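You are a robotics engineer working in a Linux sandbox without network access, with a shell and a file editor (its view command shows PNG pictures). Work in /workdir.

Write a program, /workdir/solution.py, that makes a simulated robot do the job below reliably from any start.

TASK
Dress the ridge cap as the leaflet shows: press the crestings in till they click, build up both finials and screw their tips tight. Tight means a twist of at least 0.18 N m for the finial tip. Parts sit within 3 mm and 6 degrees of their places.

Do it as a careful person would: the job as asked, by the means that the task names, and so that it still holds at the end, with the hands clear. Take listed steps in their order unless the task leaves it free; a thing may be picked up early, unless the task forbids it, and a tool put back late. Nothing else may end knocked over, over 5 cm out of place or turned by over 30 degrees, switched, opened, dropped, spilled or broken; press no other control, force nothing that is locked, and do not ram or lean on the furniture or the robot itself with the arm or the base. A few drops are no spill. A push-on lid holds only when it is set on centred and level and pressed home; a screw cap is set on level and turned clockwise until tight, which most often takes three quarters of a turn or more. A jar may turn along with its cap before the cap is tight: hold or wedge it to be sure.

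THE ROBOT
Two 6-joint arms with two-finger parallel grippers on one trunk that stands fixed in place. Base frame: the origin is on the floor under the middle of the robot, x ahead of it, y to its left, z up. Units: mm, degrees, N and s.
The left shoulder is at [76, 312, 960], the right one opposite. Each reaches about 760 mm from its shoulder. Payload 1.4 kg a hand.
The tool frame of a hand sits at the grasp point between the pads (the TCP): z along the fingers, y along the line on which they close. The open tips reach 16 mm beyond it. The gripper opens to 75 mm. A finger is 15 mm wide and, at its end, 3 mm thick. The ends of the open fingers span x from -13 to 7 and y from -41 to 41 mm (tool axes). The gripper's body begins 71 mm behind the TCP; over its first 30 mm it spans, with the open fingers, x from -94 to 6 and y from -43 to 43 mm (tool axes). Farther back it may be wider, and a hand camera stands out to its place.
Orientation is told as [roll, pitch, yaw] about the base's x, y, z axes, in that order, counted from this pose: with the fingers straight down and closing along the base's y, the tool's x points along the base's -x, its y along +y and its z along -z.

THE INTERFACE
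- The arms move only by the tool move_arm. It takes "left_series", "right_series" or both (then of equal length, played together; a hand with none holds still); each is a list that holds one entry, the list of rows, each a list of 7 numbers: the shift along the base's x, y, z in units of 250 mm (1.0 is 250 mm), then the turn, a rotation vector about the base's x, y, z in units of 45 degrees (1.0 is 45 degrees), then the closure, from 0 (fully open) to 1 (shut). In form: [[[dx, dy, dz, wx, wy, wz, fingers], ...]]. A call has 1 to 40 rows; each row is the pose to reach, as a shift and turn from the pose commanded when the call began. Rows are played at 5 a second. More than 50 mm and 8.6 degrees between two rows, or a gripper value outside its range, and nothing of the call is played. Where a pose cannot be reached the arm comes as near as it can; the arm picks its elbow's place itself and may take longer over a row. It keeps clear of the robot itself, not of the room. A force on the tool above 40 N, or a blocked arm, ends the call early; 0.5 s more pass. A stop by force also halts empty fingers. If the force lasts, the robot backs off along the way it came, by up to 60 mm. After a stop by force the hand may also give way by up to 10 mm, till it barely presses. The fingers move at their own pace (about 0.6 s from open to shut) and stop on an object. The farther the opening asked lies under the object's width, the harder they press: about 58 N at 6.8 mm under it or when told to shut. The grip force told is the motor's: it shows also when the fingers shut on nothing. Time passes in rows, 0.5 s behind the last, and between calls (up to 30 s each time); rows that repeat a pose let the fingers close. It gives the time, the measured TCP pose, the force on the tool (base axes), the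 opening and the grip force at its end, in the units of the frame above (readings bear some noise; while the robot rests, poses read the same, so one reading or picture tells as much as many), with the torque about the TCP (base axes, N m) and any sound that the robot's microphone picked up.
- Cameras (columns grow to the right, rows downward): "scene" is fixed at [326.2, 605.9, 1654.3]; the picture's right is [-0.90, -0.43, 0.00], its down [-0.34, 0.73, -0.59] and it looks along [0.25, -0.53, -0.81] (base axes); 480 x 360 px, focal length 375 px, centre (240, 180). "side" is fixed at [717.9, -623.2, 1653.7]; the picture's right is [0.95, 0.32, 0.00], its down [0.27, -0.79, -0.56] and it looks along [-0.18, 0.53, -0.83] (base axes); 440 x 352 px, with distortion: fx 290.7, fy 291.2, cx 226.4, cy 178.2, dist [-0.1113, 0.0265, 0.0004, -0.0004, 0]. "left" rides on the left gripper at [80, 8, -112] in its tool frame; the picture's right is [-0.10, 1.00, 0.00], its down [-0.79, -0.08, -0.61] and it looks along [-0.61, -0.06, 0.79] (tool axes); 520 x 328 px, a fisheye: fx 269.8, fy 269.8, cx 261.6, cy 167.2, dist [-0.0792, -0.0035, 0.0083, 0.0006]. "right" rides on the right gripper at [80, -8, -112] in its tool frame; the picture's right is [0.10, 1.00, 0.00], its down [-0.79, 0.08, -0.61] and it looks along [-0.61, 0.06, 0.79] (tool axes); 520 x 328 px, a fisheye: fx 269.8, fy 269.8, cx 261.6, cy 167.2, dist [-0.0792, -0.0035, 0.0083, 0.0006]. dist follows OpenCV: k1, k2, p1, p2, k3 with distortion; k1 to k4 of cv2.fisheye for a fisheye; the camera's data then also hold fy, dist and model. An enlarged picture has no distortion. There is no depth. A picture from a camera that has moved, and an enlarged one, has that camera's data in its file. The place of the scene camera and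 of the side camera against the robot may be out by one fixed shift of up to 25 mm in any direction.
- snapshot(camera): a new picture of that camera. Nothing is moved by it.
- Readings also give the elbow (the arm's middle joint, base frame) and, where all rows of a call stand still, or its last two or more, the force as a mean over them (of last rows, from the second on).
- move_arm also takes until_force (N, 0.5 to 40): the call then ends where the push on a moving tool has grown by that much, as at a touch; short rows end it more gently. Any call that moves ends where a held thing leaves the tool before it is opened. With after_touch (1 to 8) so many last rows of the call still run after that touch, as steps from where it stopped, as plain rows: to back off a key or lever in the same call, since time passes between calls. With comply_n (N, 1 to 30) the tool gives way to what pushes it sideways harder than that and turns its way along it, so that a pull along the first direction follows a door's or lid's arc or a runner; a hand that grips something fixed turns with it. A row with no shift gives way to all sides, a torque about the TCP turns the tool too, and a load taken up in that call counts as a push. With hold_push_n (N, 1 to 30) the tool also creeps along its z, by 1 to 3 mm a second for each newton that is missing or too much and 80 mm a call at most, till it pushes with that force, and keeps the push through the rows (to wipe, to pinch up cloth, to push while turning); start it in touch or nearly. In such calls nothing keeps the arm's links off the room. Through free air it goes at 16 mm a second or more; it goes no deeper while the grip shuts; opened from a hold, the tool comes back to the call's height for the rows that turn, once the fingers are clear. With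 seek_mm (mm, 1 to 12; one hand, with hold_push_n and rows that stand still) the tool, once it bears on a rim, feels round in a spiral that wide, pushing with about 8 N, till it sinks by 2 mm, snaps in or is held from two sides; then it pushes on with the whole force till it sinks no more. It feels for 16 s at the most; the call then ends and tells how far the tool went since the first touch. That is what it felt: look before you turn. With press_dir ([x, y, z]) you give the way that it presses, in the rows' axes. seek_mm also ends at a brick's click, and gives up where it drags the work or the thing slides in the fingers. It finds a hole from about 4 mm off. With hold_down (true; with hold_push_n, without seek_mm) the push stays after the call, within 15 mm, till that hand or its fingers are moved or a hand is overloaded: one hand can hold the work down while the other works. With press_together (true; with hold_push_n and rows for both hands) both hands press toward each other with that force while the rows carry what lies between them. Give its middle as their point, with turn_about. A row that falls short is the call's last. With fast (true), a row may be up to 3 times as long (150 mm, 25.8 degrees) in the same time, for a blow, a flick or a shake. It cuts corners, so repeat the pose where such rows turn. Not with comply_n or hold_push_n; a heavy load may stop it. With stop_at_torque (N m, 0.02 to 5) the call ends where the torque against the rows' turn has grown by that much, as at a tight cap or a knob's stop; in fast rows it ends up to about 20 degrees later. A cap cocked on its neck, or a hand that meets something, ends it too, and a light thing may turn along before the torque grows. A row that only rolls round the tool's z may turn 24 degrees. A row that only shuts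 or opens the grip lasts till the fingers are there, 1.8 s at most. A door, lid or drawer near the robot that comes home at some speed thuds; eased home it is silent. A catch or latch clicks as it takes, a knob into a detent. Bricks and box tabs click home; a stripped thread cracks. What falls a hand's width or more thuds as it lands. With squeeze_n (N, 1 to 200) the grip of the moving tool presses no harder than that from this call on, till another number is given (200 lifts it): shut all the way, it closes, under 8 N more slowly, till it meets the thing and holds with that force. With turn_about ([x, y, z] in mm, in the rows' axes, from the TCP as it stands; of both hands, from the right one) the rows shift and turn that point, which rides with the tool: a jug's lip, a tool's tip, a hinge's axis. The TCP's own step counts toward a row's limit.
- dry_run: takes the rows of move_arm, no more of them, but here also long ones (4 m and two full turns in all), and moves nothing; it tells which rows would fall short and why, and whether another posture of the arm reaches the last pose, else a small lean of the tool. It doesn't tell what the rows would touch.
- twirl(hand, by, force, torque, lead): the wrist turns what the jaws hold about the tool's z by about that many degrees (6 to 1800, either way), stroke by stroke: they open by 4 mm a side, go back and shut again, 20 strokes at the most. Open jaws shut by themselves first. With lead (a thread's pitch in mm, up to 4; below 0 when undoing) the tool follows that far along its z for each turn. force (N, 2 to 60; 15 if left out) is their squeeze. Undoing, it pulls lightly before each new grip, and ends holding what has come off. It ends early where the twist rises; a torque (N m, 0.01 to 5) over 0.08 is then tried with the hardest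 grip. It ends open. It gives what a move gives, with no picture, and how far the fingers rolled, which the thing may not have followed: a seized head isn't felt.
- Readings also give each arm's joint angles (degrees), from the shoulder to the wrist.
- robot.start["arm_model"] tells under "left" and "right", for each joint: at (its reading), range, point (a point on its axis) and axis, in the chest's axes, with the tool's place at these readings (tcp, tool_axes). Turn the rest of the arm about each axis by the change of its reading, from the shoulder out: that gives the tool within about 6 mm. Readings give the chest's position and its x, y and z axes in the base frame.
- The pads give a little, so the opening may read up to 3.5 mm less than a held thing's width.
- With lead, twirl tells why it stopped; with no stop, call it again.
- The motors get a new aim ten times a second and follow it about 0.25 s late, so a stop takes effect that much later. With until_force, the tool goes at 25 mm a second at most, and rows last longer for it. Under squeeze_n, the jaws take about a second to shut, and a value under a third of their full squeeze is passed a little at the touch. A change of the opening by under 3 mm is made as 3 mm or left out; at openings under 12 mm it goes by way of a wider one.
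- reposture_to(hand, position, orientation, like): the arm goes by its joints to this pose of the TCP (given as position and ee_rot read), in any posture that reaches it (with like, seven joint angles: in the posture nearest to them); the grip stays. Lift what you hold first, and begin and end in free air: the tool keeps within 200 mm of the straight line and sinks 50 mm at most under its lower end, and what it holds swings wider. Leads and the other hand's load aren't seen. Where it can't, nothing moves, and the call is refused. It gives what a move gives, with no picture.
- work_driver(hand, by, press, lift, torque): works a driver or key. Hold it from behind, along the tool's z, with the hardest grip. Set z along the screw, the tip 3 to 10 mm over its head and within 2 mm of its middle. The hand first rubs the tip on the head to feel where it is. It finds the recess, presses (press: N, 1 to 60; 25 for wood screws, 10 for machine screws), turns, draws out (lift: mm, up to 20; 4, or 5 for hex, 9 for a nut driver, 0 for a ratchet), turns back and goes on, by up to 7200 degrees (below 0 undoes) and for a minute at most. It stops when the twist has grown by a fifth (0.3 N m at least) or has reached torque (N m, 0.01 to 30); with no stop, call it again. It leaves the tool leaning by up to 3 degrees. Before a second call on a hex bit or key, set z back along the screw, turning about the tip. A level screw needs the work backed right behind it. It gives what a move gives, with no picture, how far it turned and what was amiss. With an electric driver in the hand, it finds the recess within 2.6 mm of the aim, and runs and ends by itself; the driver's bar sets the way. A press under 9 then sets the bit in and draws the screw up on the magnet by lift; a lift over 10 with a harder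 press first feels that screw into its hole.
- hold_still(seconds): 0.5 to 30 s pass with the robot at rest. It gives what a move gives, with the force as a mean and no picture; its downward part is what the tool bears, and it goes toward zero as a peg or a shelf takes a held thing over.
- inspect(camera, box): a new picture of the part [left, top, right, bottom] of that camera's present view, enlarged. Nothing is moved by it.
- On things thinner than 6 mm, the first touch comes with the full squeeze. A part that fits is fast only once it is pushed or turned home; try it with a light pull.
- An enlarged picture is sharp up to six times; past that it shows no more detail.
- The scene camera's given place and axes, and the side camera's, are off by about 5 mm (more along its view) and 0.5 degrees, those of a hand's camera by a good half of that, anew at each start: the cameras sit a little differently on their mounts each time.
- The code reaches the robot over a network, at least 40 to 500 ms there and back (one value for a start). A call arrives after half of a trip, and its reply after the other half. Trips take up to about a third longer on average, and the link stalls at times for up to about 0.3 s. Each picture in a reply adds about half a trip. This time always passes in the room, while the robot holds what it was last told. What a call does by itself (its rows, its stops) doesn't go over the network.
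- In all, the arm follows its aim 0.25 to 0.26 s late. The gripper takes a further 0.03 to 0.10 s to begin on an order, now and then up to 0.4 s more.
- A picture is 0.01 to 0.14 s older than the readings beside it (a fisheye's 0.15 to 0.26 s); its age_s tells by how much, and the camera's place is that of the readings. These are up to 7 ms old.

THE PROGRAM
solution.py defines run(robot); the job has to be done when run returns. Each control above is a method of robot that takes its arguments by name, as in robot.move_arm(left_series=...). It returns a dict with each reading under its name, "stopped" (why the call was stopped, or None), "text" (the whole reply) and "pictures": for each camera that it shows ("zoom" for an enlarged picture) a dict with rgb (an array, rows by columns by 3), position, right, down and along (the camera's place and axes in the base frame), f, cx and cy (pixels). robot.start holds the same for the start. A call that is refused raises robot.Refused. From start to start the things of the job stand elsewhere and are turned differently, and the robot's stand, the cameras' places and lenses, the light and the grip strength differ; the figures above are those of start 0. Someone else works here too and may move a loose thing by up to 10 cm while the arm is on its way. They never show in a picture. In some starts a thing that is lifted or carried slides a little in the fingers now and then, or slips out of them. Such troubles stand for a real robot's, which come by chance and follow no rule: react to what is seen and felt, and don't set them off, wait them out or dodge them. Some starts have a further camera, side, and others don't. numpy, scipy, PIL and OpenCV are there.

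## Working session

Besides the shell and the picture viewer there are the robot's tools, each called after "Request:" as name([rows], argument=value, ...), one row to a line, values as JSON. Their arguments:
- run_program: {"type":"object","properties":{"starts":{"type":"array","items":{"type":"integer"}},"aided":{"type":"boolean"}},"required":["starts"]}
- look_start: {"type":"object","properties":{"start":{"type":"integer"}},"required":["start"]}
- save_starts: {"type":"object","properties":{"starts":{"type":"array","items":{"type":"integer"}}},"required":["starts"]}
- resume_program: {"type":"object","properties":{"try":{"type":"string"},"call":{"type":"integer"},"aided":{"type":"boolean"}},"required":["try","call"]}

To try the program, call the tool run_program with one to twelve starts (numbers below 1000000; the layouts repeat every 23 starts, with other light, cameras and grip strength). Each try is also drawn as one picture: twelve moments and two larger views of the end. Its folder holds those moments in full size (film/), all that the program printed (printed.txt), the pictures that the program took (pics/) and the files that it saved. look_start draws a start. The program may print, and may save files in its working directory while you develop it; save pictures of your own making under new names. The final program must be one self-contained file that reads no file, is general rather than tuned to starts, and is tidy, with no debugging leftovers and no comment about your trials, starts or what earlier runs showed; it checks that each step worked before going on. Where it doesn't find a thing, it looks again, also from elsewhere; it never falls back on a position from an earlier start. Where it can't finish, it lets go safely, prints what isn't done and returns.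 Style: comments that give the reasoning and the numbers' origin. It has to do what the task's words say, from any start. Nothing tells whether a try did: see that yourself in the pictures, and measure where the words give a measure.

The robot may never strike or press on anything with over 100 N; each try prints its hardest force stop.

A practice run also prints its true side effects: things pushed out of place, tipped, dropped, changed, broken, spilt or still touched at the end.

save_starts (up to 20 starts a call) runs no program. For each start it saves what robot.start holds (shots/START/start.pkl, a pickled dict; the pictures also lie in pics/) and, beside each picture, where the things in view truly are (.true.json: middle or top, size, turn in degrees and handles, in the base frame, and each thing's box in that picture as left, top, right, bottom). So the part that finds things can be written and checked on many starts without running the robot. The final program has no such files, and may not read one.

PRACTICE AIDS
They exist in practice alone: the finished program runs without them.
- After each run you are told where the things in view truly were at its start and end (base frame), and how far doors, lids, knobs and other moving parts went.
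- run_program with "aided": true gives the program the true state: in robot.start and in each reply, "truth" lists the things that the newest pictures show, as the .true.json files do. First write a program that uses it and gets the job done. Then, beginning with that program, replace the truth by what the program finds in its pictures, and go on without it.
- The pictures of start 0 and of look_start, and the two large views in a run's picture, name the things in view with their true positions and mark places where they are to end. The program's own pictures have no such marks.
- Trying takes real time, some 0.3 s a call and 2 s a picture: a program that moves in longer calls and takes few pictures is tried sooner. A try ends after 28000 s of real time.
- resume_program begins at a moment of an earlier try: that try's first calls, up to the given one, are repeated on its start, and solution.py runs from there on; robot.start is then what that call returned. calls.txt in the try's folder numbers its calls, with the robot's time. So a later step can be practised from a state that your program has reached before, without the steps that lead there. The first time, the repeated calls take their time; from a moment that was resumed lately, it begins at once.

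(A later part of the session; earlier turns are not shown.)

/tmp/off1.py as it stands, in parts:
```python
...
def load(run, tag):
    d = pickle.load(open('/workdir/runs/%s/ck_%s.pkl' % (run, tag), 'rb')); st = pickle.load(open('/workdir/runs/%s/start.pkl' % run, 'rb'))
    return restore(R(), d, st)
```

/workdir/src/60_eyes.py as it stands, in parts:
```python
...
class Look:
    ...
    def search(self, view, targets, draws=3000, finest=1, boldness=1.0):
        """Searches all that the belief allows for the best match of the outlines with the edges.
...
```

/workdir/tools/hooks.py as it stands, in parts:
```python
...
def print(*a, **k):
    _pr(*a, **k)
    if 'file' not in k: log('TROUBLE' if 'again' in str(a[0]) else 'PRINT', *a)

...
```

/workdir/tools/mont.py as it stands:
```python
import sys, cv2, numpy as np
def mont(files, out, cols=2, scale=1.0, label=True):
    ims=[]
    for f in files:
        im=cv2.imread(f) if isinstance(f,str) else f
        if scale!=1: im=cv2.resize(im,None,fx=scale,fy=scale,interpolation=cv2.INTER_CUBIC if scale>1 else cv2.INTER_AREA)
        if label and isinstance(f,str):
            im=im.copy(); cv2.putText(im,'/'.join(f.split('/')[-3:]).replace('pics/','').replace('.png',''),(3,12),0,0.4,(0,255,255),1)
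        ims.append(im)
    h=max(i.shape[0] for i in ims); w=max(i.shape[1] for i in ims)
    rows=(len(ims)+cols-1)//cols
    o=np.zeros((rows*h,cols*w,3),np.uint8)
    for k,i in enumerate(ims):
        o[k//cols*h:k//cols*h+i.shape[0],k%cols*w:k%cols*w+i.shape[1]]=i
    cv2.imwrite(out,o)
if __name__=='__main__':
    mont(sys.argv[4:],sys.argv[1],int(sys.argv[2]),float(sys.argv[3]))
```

```bash
cd /workdir && python3 - <<'E'
import glob, re, sys, cv2
sys.path.insert(0,'tools')
from mont import mont
fs=[]
for s in range(342,354):
    z=sorted(glob.glob(f'runs/092_start{s}/pics/*_zoom.png'), key=lambda f:int(re.search(r'(\d+)_zoom',f).group(1)))
    fs.append(z[-1])
print(fs, cv2.imread(fs[0]).shape)
mont(fs,'/tmp/tips.png',4,0.62)
ims=[]
for s in range(342,354):
    f=sorted(glob.glob(f'runs/092_start{s}/film/11_*'))[0]
    im=cv2.imread(f)[30:290,140:400].copy()
    im=cv2.resize(im,None,fx=1.5,fy=1.5,interpolation=cv2.INTER_CUBIC)
    cv2.putText(im,str(s),(3,16),0,0.6,(0,255,255),2)
    ims.append(im)
mont(ims,'/tmp/ends.png',4,1)
E
```

```text
['runs/092_start342/pics/1413_zoom.png', 'runs/092_start343/pics/1419_zoom.png', 'runs/092_start344/pics/1426_zoom.png', 'runs/092_start345/pics/1379_zoom.png', 'runs/092_start346/pics/1348_zoom.png', 'runs/092_start347/pics/1413_zoom.png', 'runs/092_start348/pics/1501_zoom.png', 'runs/092_start349/pics/1543_zoom.png', 'runs/092_start350/pics/1384_zoom.png', 'runs/092_start351/pics/1730_zoom.png', 'runs/092_start352/pics/1511_zoom.png', 'runs/092_start353/pics/1524_zoom.png'] (520, 520, 3)
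```

View /tmp/tips.png

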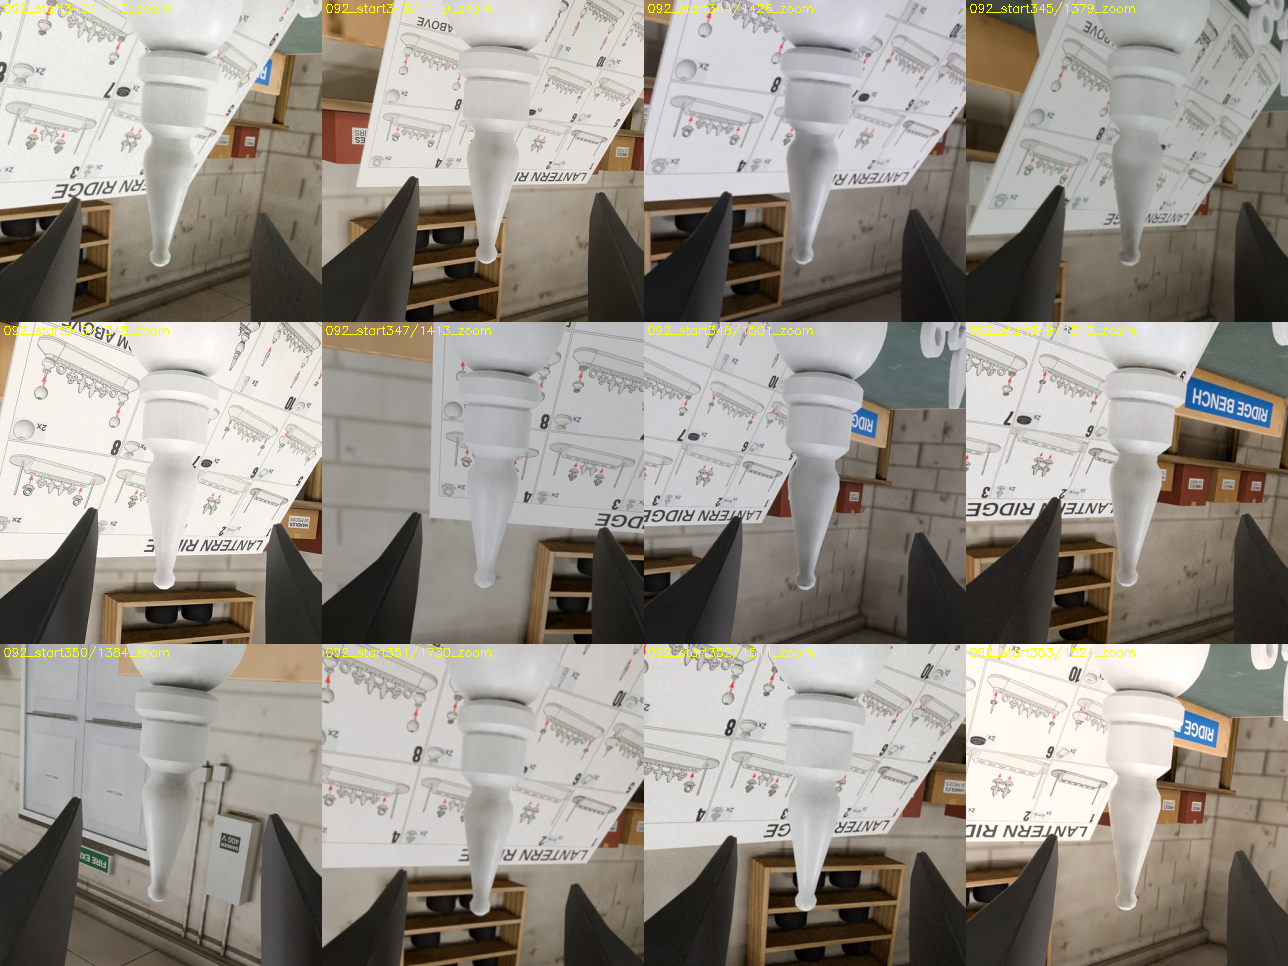

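View /tmp/ends.png

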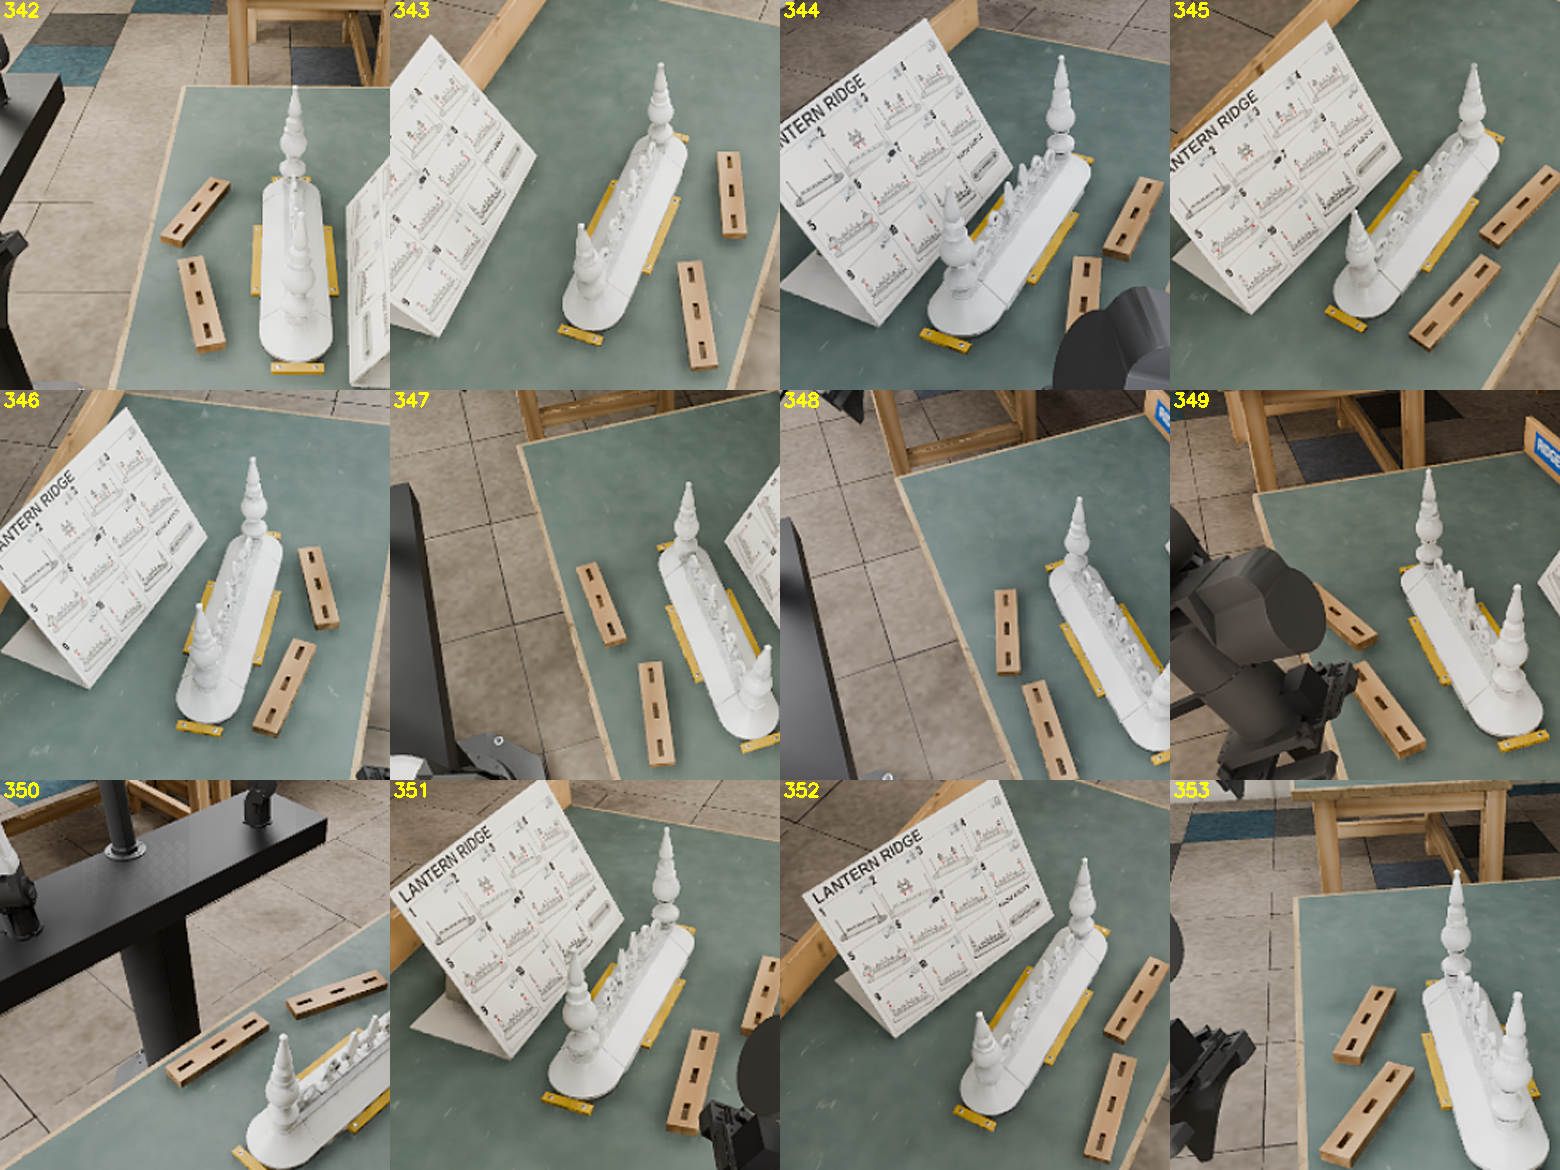

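```bash
cd /workdir && sed -n '/    def press(/,/    def lower(/p' solution.py; cat runs/092_start342/pics/1413_zoom.json | head -c 700; echo; python3 - <<'E'
import glob, re, sys, cv2, json, numpy as np
sys.path.insert(0,'tools')
from mont import mont
P=np.array([670,-175,808.])
ims=[]
for s in range(342,354):
    best=None
    js=sorted(glob.glob(f'runs/092_start{s}/pics/*_zoom.json'), key=lambda f:int(re.search(r'(\d+)_zoom',f).group(1)))
    for j in js[int(len(js)*0.55):]:
        c=json.load(open(j))
        d=P-np.array(c['position']); z=d@np.array(c['along'])
        if z<30: continue
        u=c['cx']+c['f']*(d@np.array(c['right']))/z; v=c['cy']+c['f']*(d@np.array(c['down']))/z
        sc=c['f']/z; r=28*sc
        if min(u,v)<r or max(u,v)>520-r: continue
        q=sc*abs(d[0])/np.linalg.norm(d)
        if best is None or q>best[0]: best=(q,j,u,v,sc)
    if best is None: print(s,'none'); continue
    q,j,u,v,sc=best
    im=cv2.imread(j.replace('.json','.png'))
    k=320/(90*sc)
    M=np.array([[-k,0,160+k*u],[0,-k,160+k*v]])
    o=cv2.warpAffine(im,M,(320,320),flags=cv2.INTER_CUBIC)
    cv2.putText(o,f"{s} {j.split('/')[-1][:-10]}",(3,16),0,0.55,(0,0,255),2)
    ims.append(o)
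mont(ims,'/tmp/rings.png',4,1)
E
```

```text
    def press(self, arm, place):
        """Presses a cresting straight down, harder each time, till it clicks.

        The aims that make a straight push lie 10 mm ahead of the hand for each newton, so it takes
        long rows to build it up. A push along a plain line would go sideways and tip the ridge.
        Even so, friction and sag draw the hand toward the robot by about a third of the push, which
        cocks the tenon; so the push slants outward by about that share, more or less in turn. Some
        of it is kept at the end, or the arm would spring up and draw the tenon out.
        """
        def clicked():
            return "snap" in arm.sounds or "click" in arm.sounds

        away = unit((arm.tool()[:3, 3] - arm.points[0]) * (1, 1, 0))
        for force, slant in ((22, 0.2), (27, 0.3), (27, 0.1), (32, 0.3), (32, 0.15), (32, 0.42),
                             (37, 0.3), (37, 0.42), (42, 0.35)):
            if not clicked():
                arm.follow(arm.line([self.over(arm, place, 2)], 3), free=False, push=-3 * UP)
                self.check_grip(arm)
            if not clicked():
                aims = [arm.q + arm.yield_under(f * (slant * away - UP), arm.q)
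                        for f in (6, 6, force, force, force, 8, 5, 3)]
                arm.send(aims, [1] * len(aims), fast=True)
        if not clicked():
            raise Trouble(f"the {arm.held.kind} doesn't click")

    def lower(self, arm, place):
{"position": [543.1, -374.2, 922.4], "right": [-0.7207, 0.6622, -0.205], "down": [-0.3737, -0.1222, 0.9195], "along": [0.5839, 0.7393, 0.3355], "f": 673.5, "cx": 278.4, "cy": 427.4, "age_s": 0.174}
342 none
343 none
344 none
345 none
346 none
347 none
348 none
350 none
352 none
```

View /tmp/rings.png

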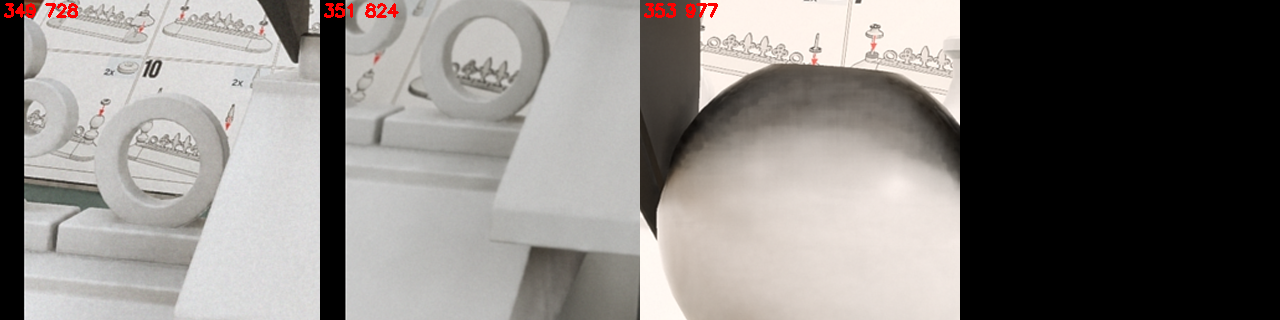

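```bash
cd /workdir && python3 - <<'E'
import glob, re, sys, cv2, json, numpy as np
sys.path.insert(0,'tools')
from mont import mont
P=np.array([670,-168,803.]); H=np.array([670,-235,800.]); L=np.array([670,135,800.])
def proj(c,P):
    d=P-np.array(c['position']); z=d@np.array(c['along'])
    return c['cx']+c['f']*(d@np.array(c['right']))/z, c['cy']+c['f']*(d@np.array(c['down']))/z, z, d
ims=[]
for s in range(342,354):
    js=sorted(glob.glob(f'runs/092_start{s}/pics/*_zoom.json'), key=lambda f:int(re.search(r'(\d+)_zoom',f).group(1)))
    cs=[json.load(open(j)) for j in js]
    # the last enlarged picture centred on the right ring's place is the check after letting go
    pick=None
    for j,c in zip(js,cs):
        u,v,z,d=proj(c,np.array([670,-175,800.]))
        if 30<z<330 and np.hypot(u-260,v-260)*z/c['f']<22 and int(re.search(r'(\d+)_zoom',j).group(1))<0.55*int(re.search(r'(\d+)_zoom',js[-1]).group(1)): pick=(j,c)
    j,c=pick
    u,v,z,d=proj(c,P); sc=c['f']/z
    im=cv2.imread(j.replace('.json','.png'))
    k=360/(95*sc)
    M=np.array([[-k,0,180+k*u],[0,-k,180+k*v]])
    o=cv2.warpAffine(im,M,(360,360),flags=cv2.INTER_CUBIC)
    cv2.putText(o,f"{s} {j.split('/')[-1][:-10]}",(3,16),0,0.55,(0,0,255),2)
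    ims.append(o)
mont(ims,'/tmp/rings.png',4,1)
E
```

```text
(no output)
```

View /tmp/rings.png

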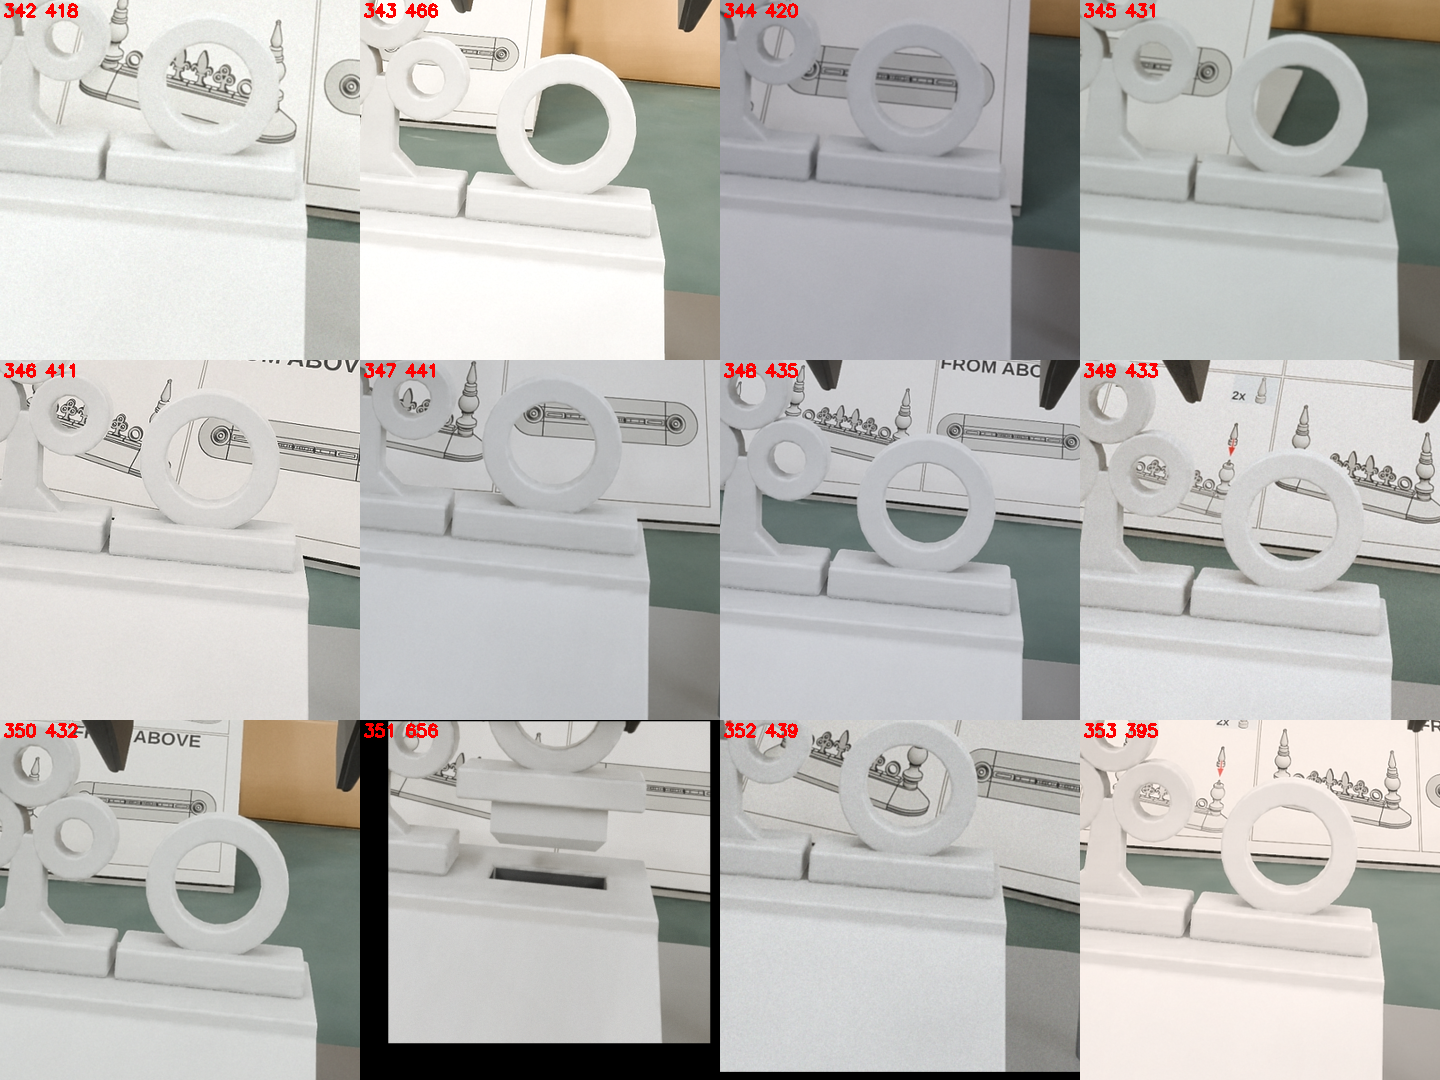

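```bash
cd /workdir && cat tools/trk.py; for s in 347 348 349 350 351 353; do echo == $s; cat runs/092_start$s/printed.txt; done; head -5 runs/092_start347/calls.txt; sed -n '/    def close_on(/,/    def put_back(/p' solution.py | head -130
```

```text
# usage: trk.py run t_from t_to : calls with their pictures, for unaided runs
import sys, json, glob, os, re
run, a, b = sys.argv[1], float(sys.argv[2]), float(sys.argv[3])
calls = [l.split() for l in open(f'runs/{run}/calls.txt') if l.split()[0].isdigit()]
pics = sorted((f for f in glob.glob(f'runs/{run}/pics/*.json') if not os.path.basename(f).startswith('000_')), key=lambda f: int(os.path.basename(f).split('_')[0]))
k = 0; out = []; last = 0
for c in calls:
    t = float(c[1]); pic = None
    if c[3] in ('snapshot', 'inspect'):
        pic = pics[k] if k < len(pics) else None; k += 1
    if a <= t <= b:
        if pic:
            d = json.load(open(pic)); nm = os.path.basename(pic)[:-5]
            out.append(f"\n#{c[0]} {t} {nm}{d['position']}" if c[3] == 'snapshot' else nm)
        else: out.append(f"{c[3][0]}{t - last:.1f}")
    last = t
print(' '.join(out)); print(k, len(pics))
== 347
Trying again: the ring isn't in the hand.
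The ridge cap is dressed and both tips are tight.
== 348
Trying again: the hood isn't where it was.
The ridge cap is dressed and both tips are tight.
== 349
Trying again: the hood isn't in the hand.
The ridge cap is dressed and both tips are tight.
== 350
Trying again: the pedestal isn't where it was.
The ridge cap is dressed and both tips are tight.
== 351
Trying again: the clover isn't in the hand.
Trying again: the clover isn't where it was.
The ridge cap is dressed and both tips are tight.
== 353
Trying again: the globe isn't where it was.
Trying again: the globe isn't in the hand.
The ridge cap is dressed and both tips are tight.
1 0.8 s reposture_to
2 3.7 s move_arm
3 4.7 s move_arm
4 4.8 s snapshot
5 5.2 s inspect
    def close_on(self, arm, part, width):
        """Shuts the fingers on a part of that width, and gives it up if they don't meet it."""
        arm.gripped, opening = width, arm.width
        arm.grip(0)
        if not arm.holding():
            arm.grip(opening)
            self.dropped.add(part.kind)
            self.forget(part)
            raise Trouble(f"the {part.kind} isn't between the fingers")

    def take(self, plan, proof, grip=None):
        """Grips a part and lifts it."""
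        arm, part, grip = plan.arm, plan.part, GRIPS[grip or plan.part.kind]

        def stance(rise=0):
            return raised(upright(part.at()) @ plan.take, rise)

        # The fingertips stay 15 mm over the part till it has been seen to be still there.
        top = apply(part.at(), part.shape.corners)[:, 2].max()
        self.travel(arm, stance(top - apply(stance(), PAD)[2] + 24), grip.width + grip.spare)
        part.doubt(2, 0.5, 0.3, 2)
        self.sight(plan, proof)
        arm.go(stance(6), step=8)
        # A hand that doesn't come to rest may have its fingertips on the table, so it aims higher then.
        for rise in (5, 0, 1, 2, 3):
            self.sight(plan, proof)
            if arm.settle(stance(rise), PAD, (1.5, 1.5, 1.0, 1.5, 1.5, 1.5)) < 1.7 and rise < 5:
                break
        else:
            raise Trouble(f"the hand doesn't come to rest at the {part.kind}")
        if part.kind in CRESTINGS and not part.flat:
            self.emptied.append(inverse(self.ridge.at()) @ stance() @ inverse(plan.put))
        self.close_on(arm, part, grip.width)
        # The jaws centre the part and square it up. A round or two-faced one counts as turned the
        # way in which it will be set down.
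        off = inverse(arm.tool()) @ stance()
        off = nudge(np.r_[off[:3, 3], turn_of(off)] * (1, 0, 1, 0, 1, 0))
        part.put(off @ inverse(plan.put), 0.3, 0.3, 0.5, 0.5, holder=arm)
        part.may_slide(1.2, 1)
        arm.held, arm.taken_at, arm.sounds = part, arm.tool(), ""
        arm.go(raised(arm.tool(), 45), step=8, free=False, push=0.5 * UP)
        self.check_grip(arm)
        self.look(arm, part.spot(15))

    def let_go(self, arm):
        part, grip = arm.held, GRIPS[arm.held.kind]
        arm.rest()
        arm.grip(max(grip.width, arm.gripped) + (LETTING_GO if part.kind in CRESTINGS else grip.spare))
        arm.held = None

    def back_off(self, arm):
        """Draws the open hand back from a part, or straight up if something stands behind it."""
        T = arm.tool()
        path = [pose(-35 * T[:3, 2]) @ T, pose(-60 * T[:3, 2] + 10 * UP) @ T]
        if min(gaps(arm, B, arm.width, self.cloud())[1] for B in path) < 10:
            path = [raised(T, 45)]
        arm.go(*path, step=8)

    def spots(self, arm, part, goal):
        visited = [thing.at()[:3, 3] for thing in self.loose()] + 2 * [goal[:3, 3]]
        return sorted(free_spots(arm, part.kind, goal, visited, self.cloud(part)), key=lambda spot: spot[0])

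    def set_down(self, arm, tool=None):
        """Lets the part that is in the hand go on the table: with the hand at the given pose, or
        on a free spot that is handy for this arm's rod, or else where it came from."""
        part, spot = arm.held, None
        if tool is None:
            goal = min((self.ridge.at() @ place_of(part.kind, end) for end in (1, -1)),
                       key=lambda T: np.linalg.norm(T[:3, 3] - arm.points[0]))
            spot = cheapest(settings(arm, part, self.spots(arm, part, goal), goal, self.cloud(part)))
            tool = arm.taken_at

        def stance(rise):
            return raised(spot[1] @ inverse(part.at()) if spot else tool, rise)

        self.travel(arm, stance(LEEWAY))
        self.look(arm, part.spot(15))
        self.check_grip(arm)
        arm.go(stance(0), step=4, free=False, push=-UP)
        x, y, _ = apply(part.in_room(), HEIGHT[part.kind] / 2 * UP)
        yaw = heading(part.in_room()[:3, 0])
        self.let_go(arm)
        part.put(standing(x, y, TABLE, yaw), 3, 0.5, 0.2, 3)
        self.back_off(arm)
        self.look(arm, part.spot())
        # How a globe or a fallen part has come to rest remains to be seen.
        if part.kind == "globe":
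            part.stands = False
        elif not part.stands:
            self.forget(part)

    def put_back(self, arm):
```

```bash
cd /workdir && python3 - <<'E'
import glob, re, sys, cv2, json, numpy as np
sys.path.insert(0,'tools')
from mont import mont
def sheet(s,a,b,out,step=1):
    fs=sorted(glob.glob(f'runs/092_start{s}/pics/*_zoom.png'), key=lambda f:int(re.search(r'(\d+)_zoom',f).group(1)))
    fs=[f for f in fs if a<=int(re.search(r'(\d+)_zoom',f).group(1))<=b][::step]
    ims=[]
    for f in fs:
        im=cv2.rotate(cv2.resize(cv2.imread(f),(150,150),interpolation=cv2.INTER_AREA),cv2.ROTATE_180)
        cv2.putText(im,f"{s}:{f.split('/')[-1][:-9]}",(2,12),0,0.42,(0,0,255),1); ims.append(im)
    return ims
A=sheet(347,270,445,0); B=sheet(351,170,470,0)
print(len(A),len(B))
mont(A+B,'/tmp/a.png',11,1)
A=sheet(349,440,740,0); B=sheet(353,780,1100,0)
print(len(A),len(B))
mont(A+B,'/tmp/b.png',11,1)
E
```

```text
28 35
48 51
```

View /tmp/a.png

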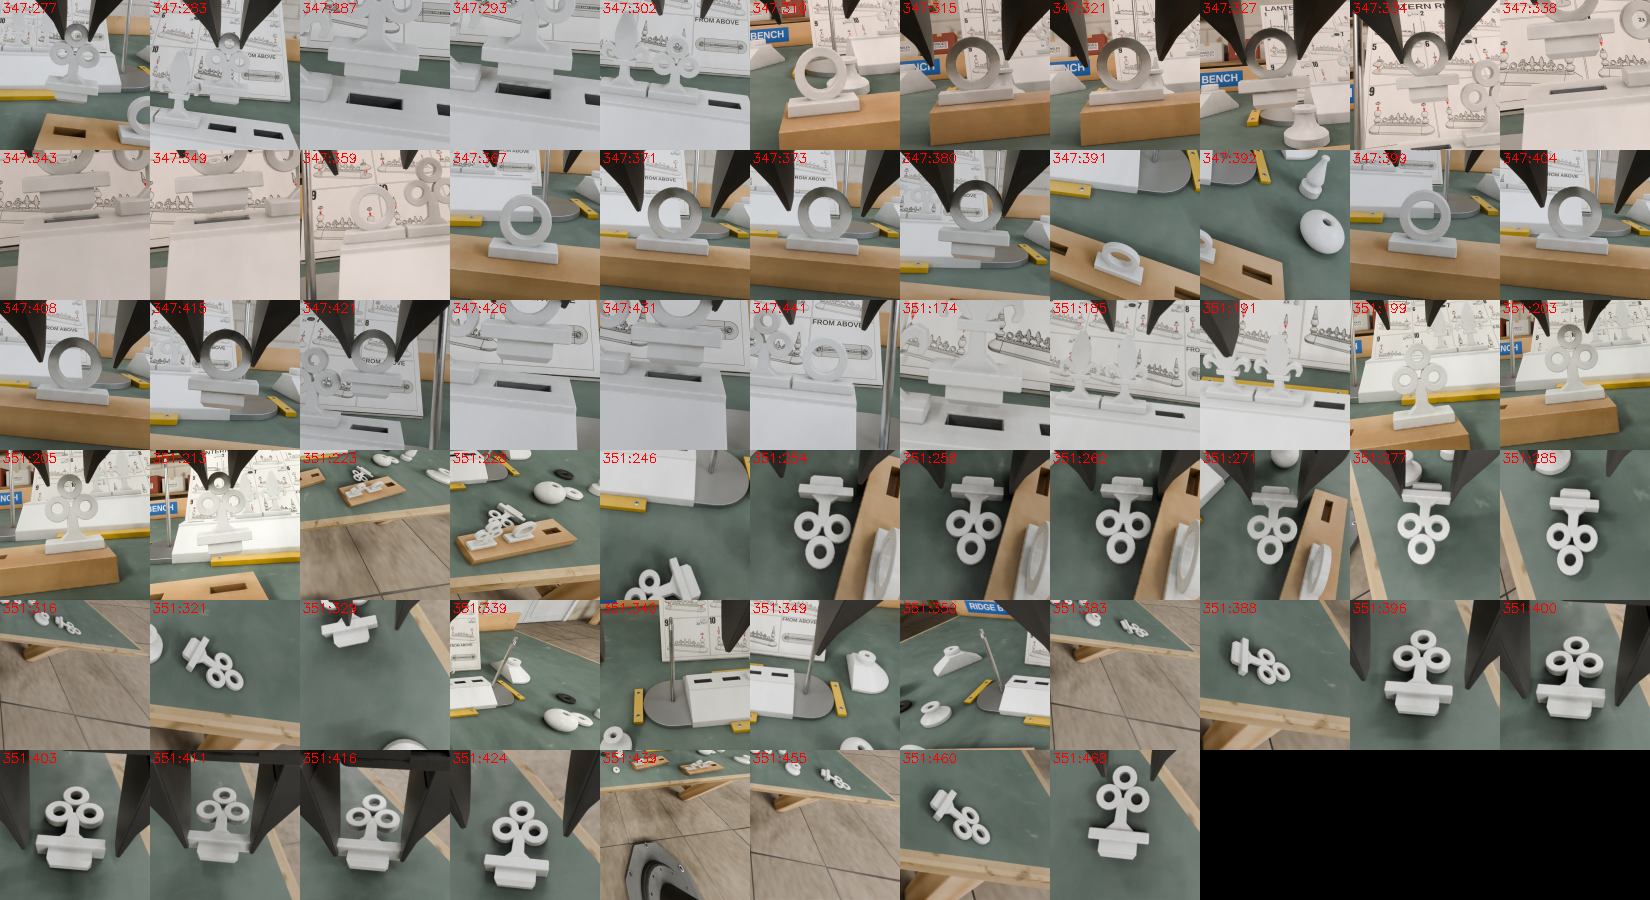

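View /tmp/b.png

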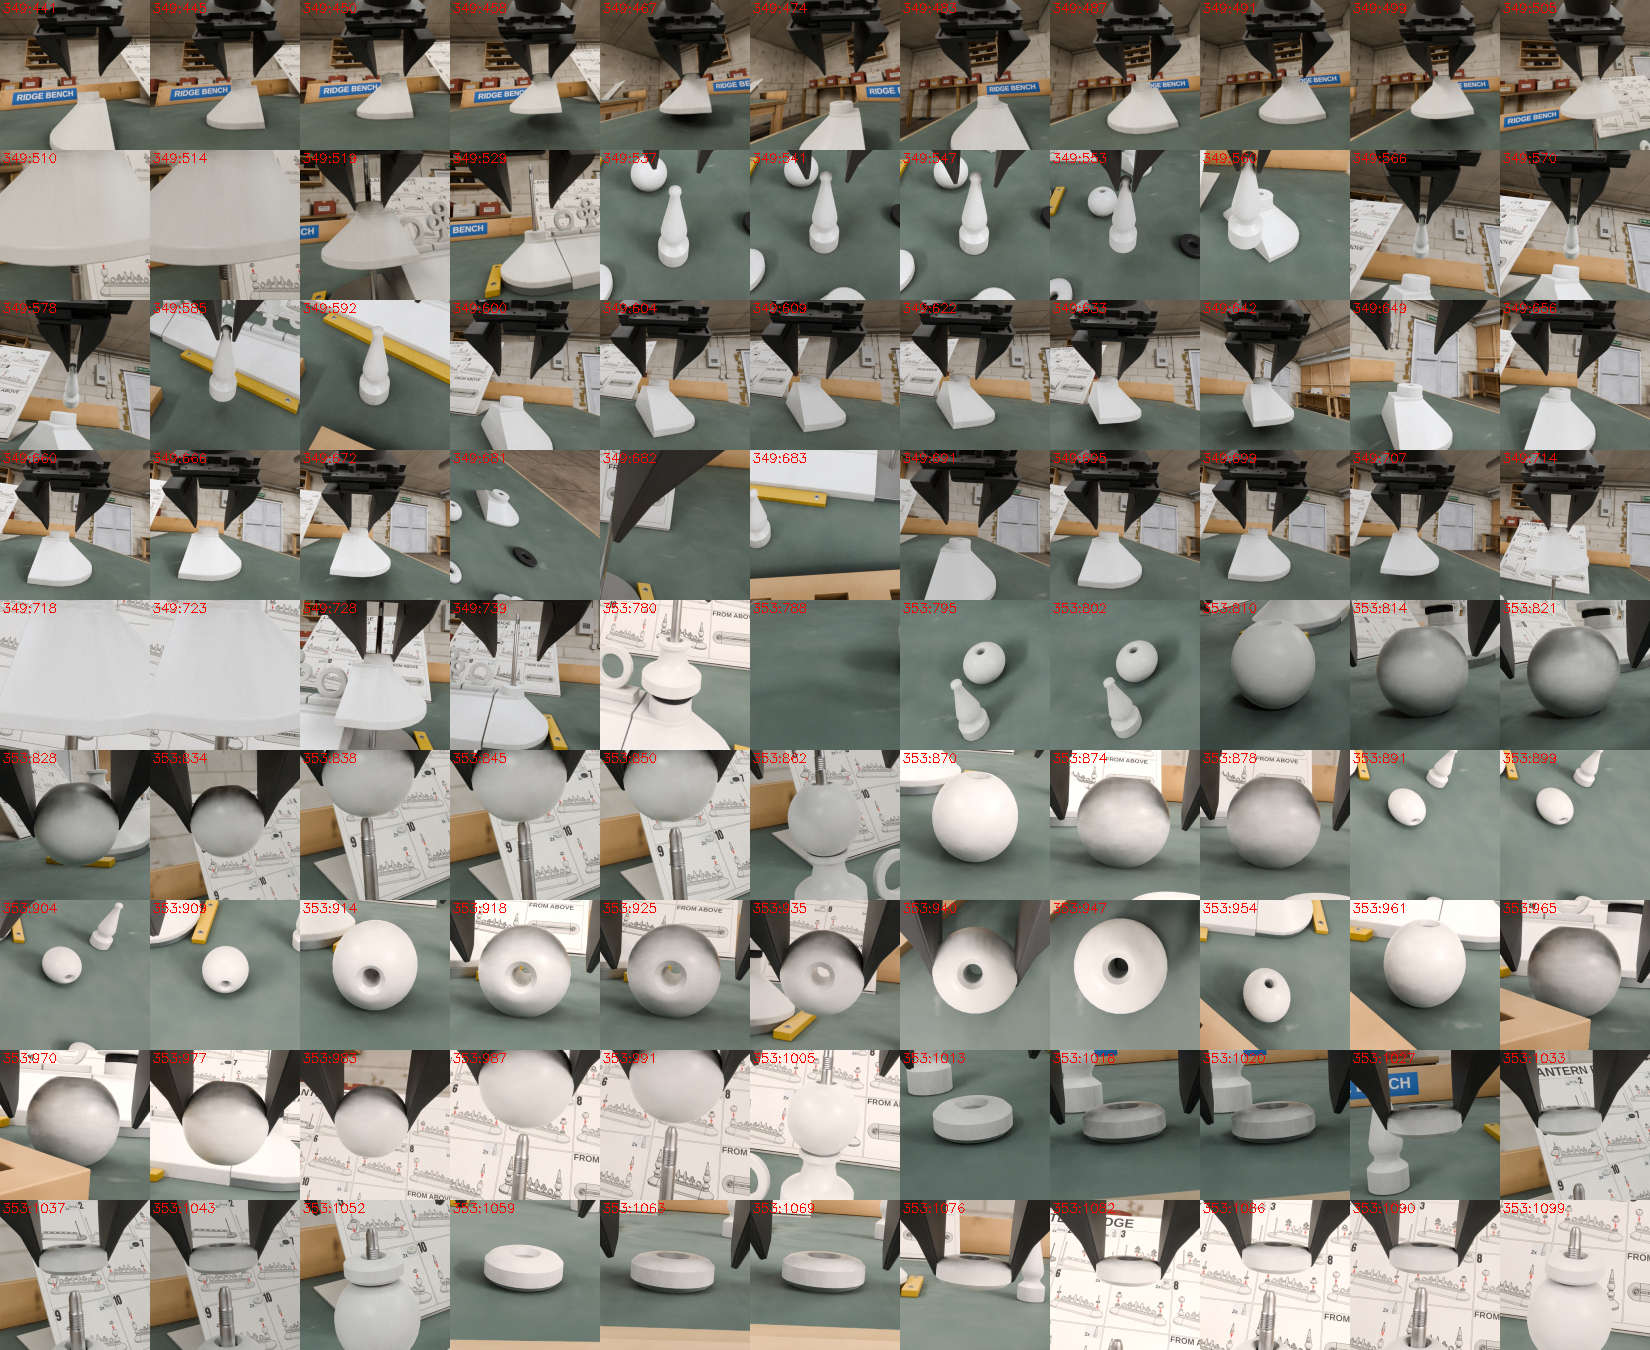

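```bash
cd /workdir && cmp solution.py runs/092_start342/solution.py && cmp solution.py /tmp/final_v5.py && echo identical; grep -nEi "truth|open\(|imwrite|pickle|\.save|debug|TODO|trial|practice|earlier run|start [0-9]|runs? [0-9]|print\(" solution.py; python3 -m pyflakes solution.py 2>&1 | head; sed -n 1,45p solution.py
```

```text
identical
1306:        thing, trials = self.spare[-1], []
1325:                trials.append((look.search(view, [thing], 800, finest=4)[1], (kind, yaw, tilt)))
1326:        guesses = [guess for _, guess in sorted(trials, reverse=True)]
2275:                print(f"Trying again: {mishap}.")
2298:        print("The ridge cap is dressed and both tips are tight.")
2301:        print(f"Stopped: {mishap}. Not fitted: {', '.join(kind for kind, _ in to_do)}.")
python3.13: No module named pyflakes
"""Dresses the ridge cap as its leaflet shows.

The order is the leaflet's: lilies, clovers and rings into the slots from the middle outward, then
on each rod hood, washer, pedestal, globe, collar and tip.

The motors' readings miss the true hand by more than the slots and bores allow. So the hand cameras
do the measuring: the outlines of the ridge, the parts and the fingers are fitted to the edges in
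their pictures, and each fit corrects one joint estimate of the arms' errors and the things' poses.
Every grip, entry and seat is checked by a picture, the fingers' opening, a click or the twist.
"""

from collections import namedtuple
from contextlib import suppress
from itertools import combinations, product, takewhile

import cv2
import numpy as np
from scipy.spatial import ConvexHull
from scipy.spatial.transform import Rotation

# ---------------------------------------------------------------- geometry

UP = np.array([0.0, 0.0, 1.0])


def unit(v):
    v = np.asarray(v, float)
    return v / (np.linalg.norm(v, axis=-1, keepdims=True) + 1e-12)


def turn(degrees):
    """The rotation matrix of a rotation vector given in degrees."""
    return cv2.Rodrigues(np.radians(np.asarray(degrees, float)))[0]


def turn_of(R):
    """The rotation vector, in degrees, of a rotation matrix."""
    return Rotation.from_matrix(R[:3, :3]).as_rotvec(degrees=True)


def pose(place=(0, 0, 0), R=np.eye(3)):
    T = np.eye(4)
    T[:3, :3], T[:3, 3] = R, place
    return T
```

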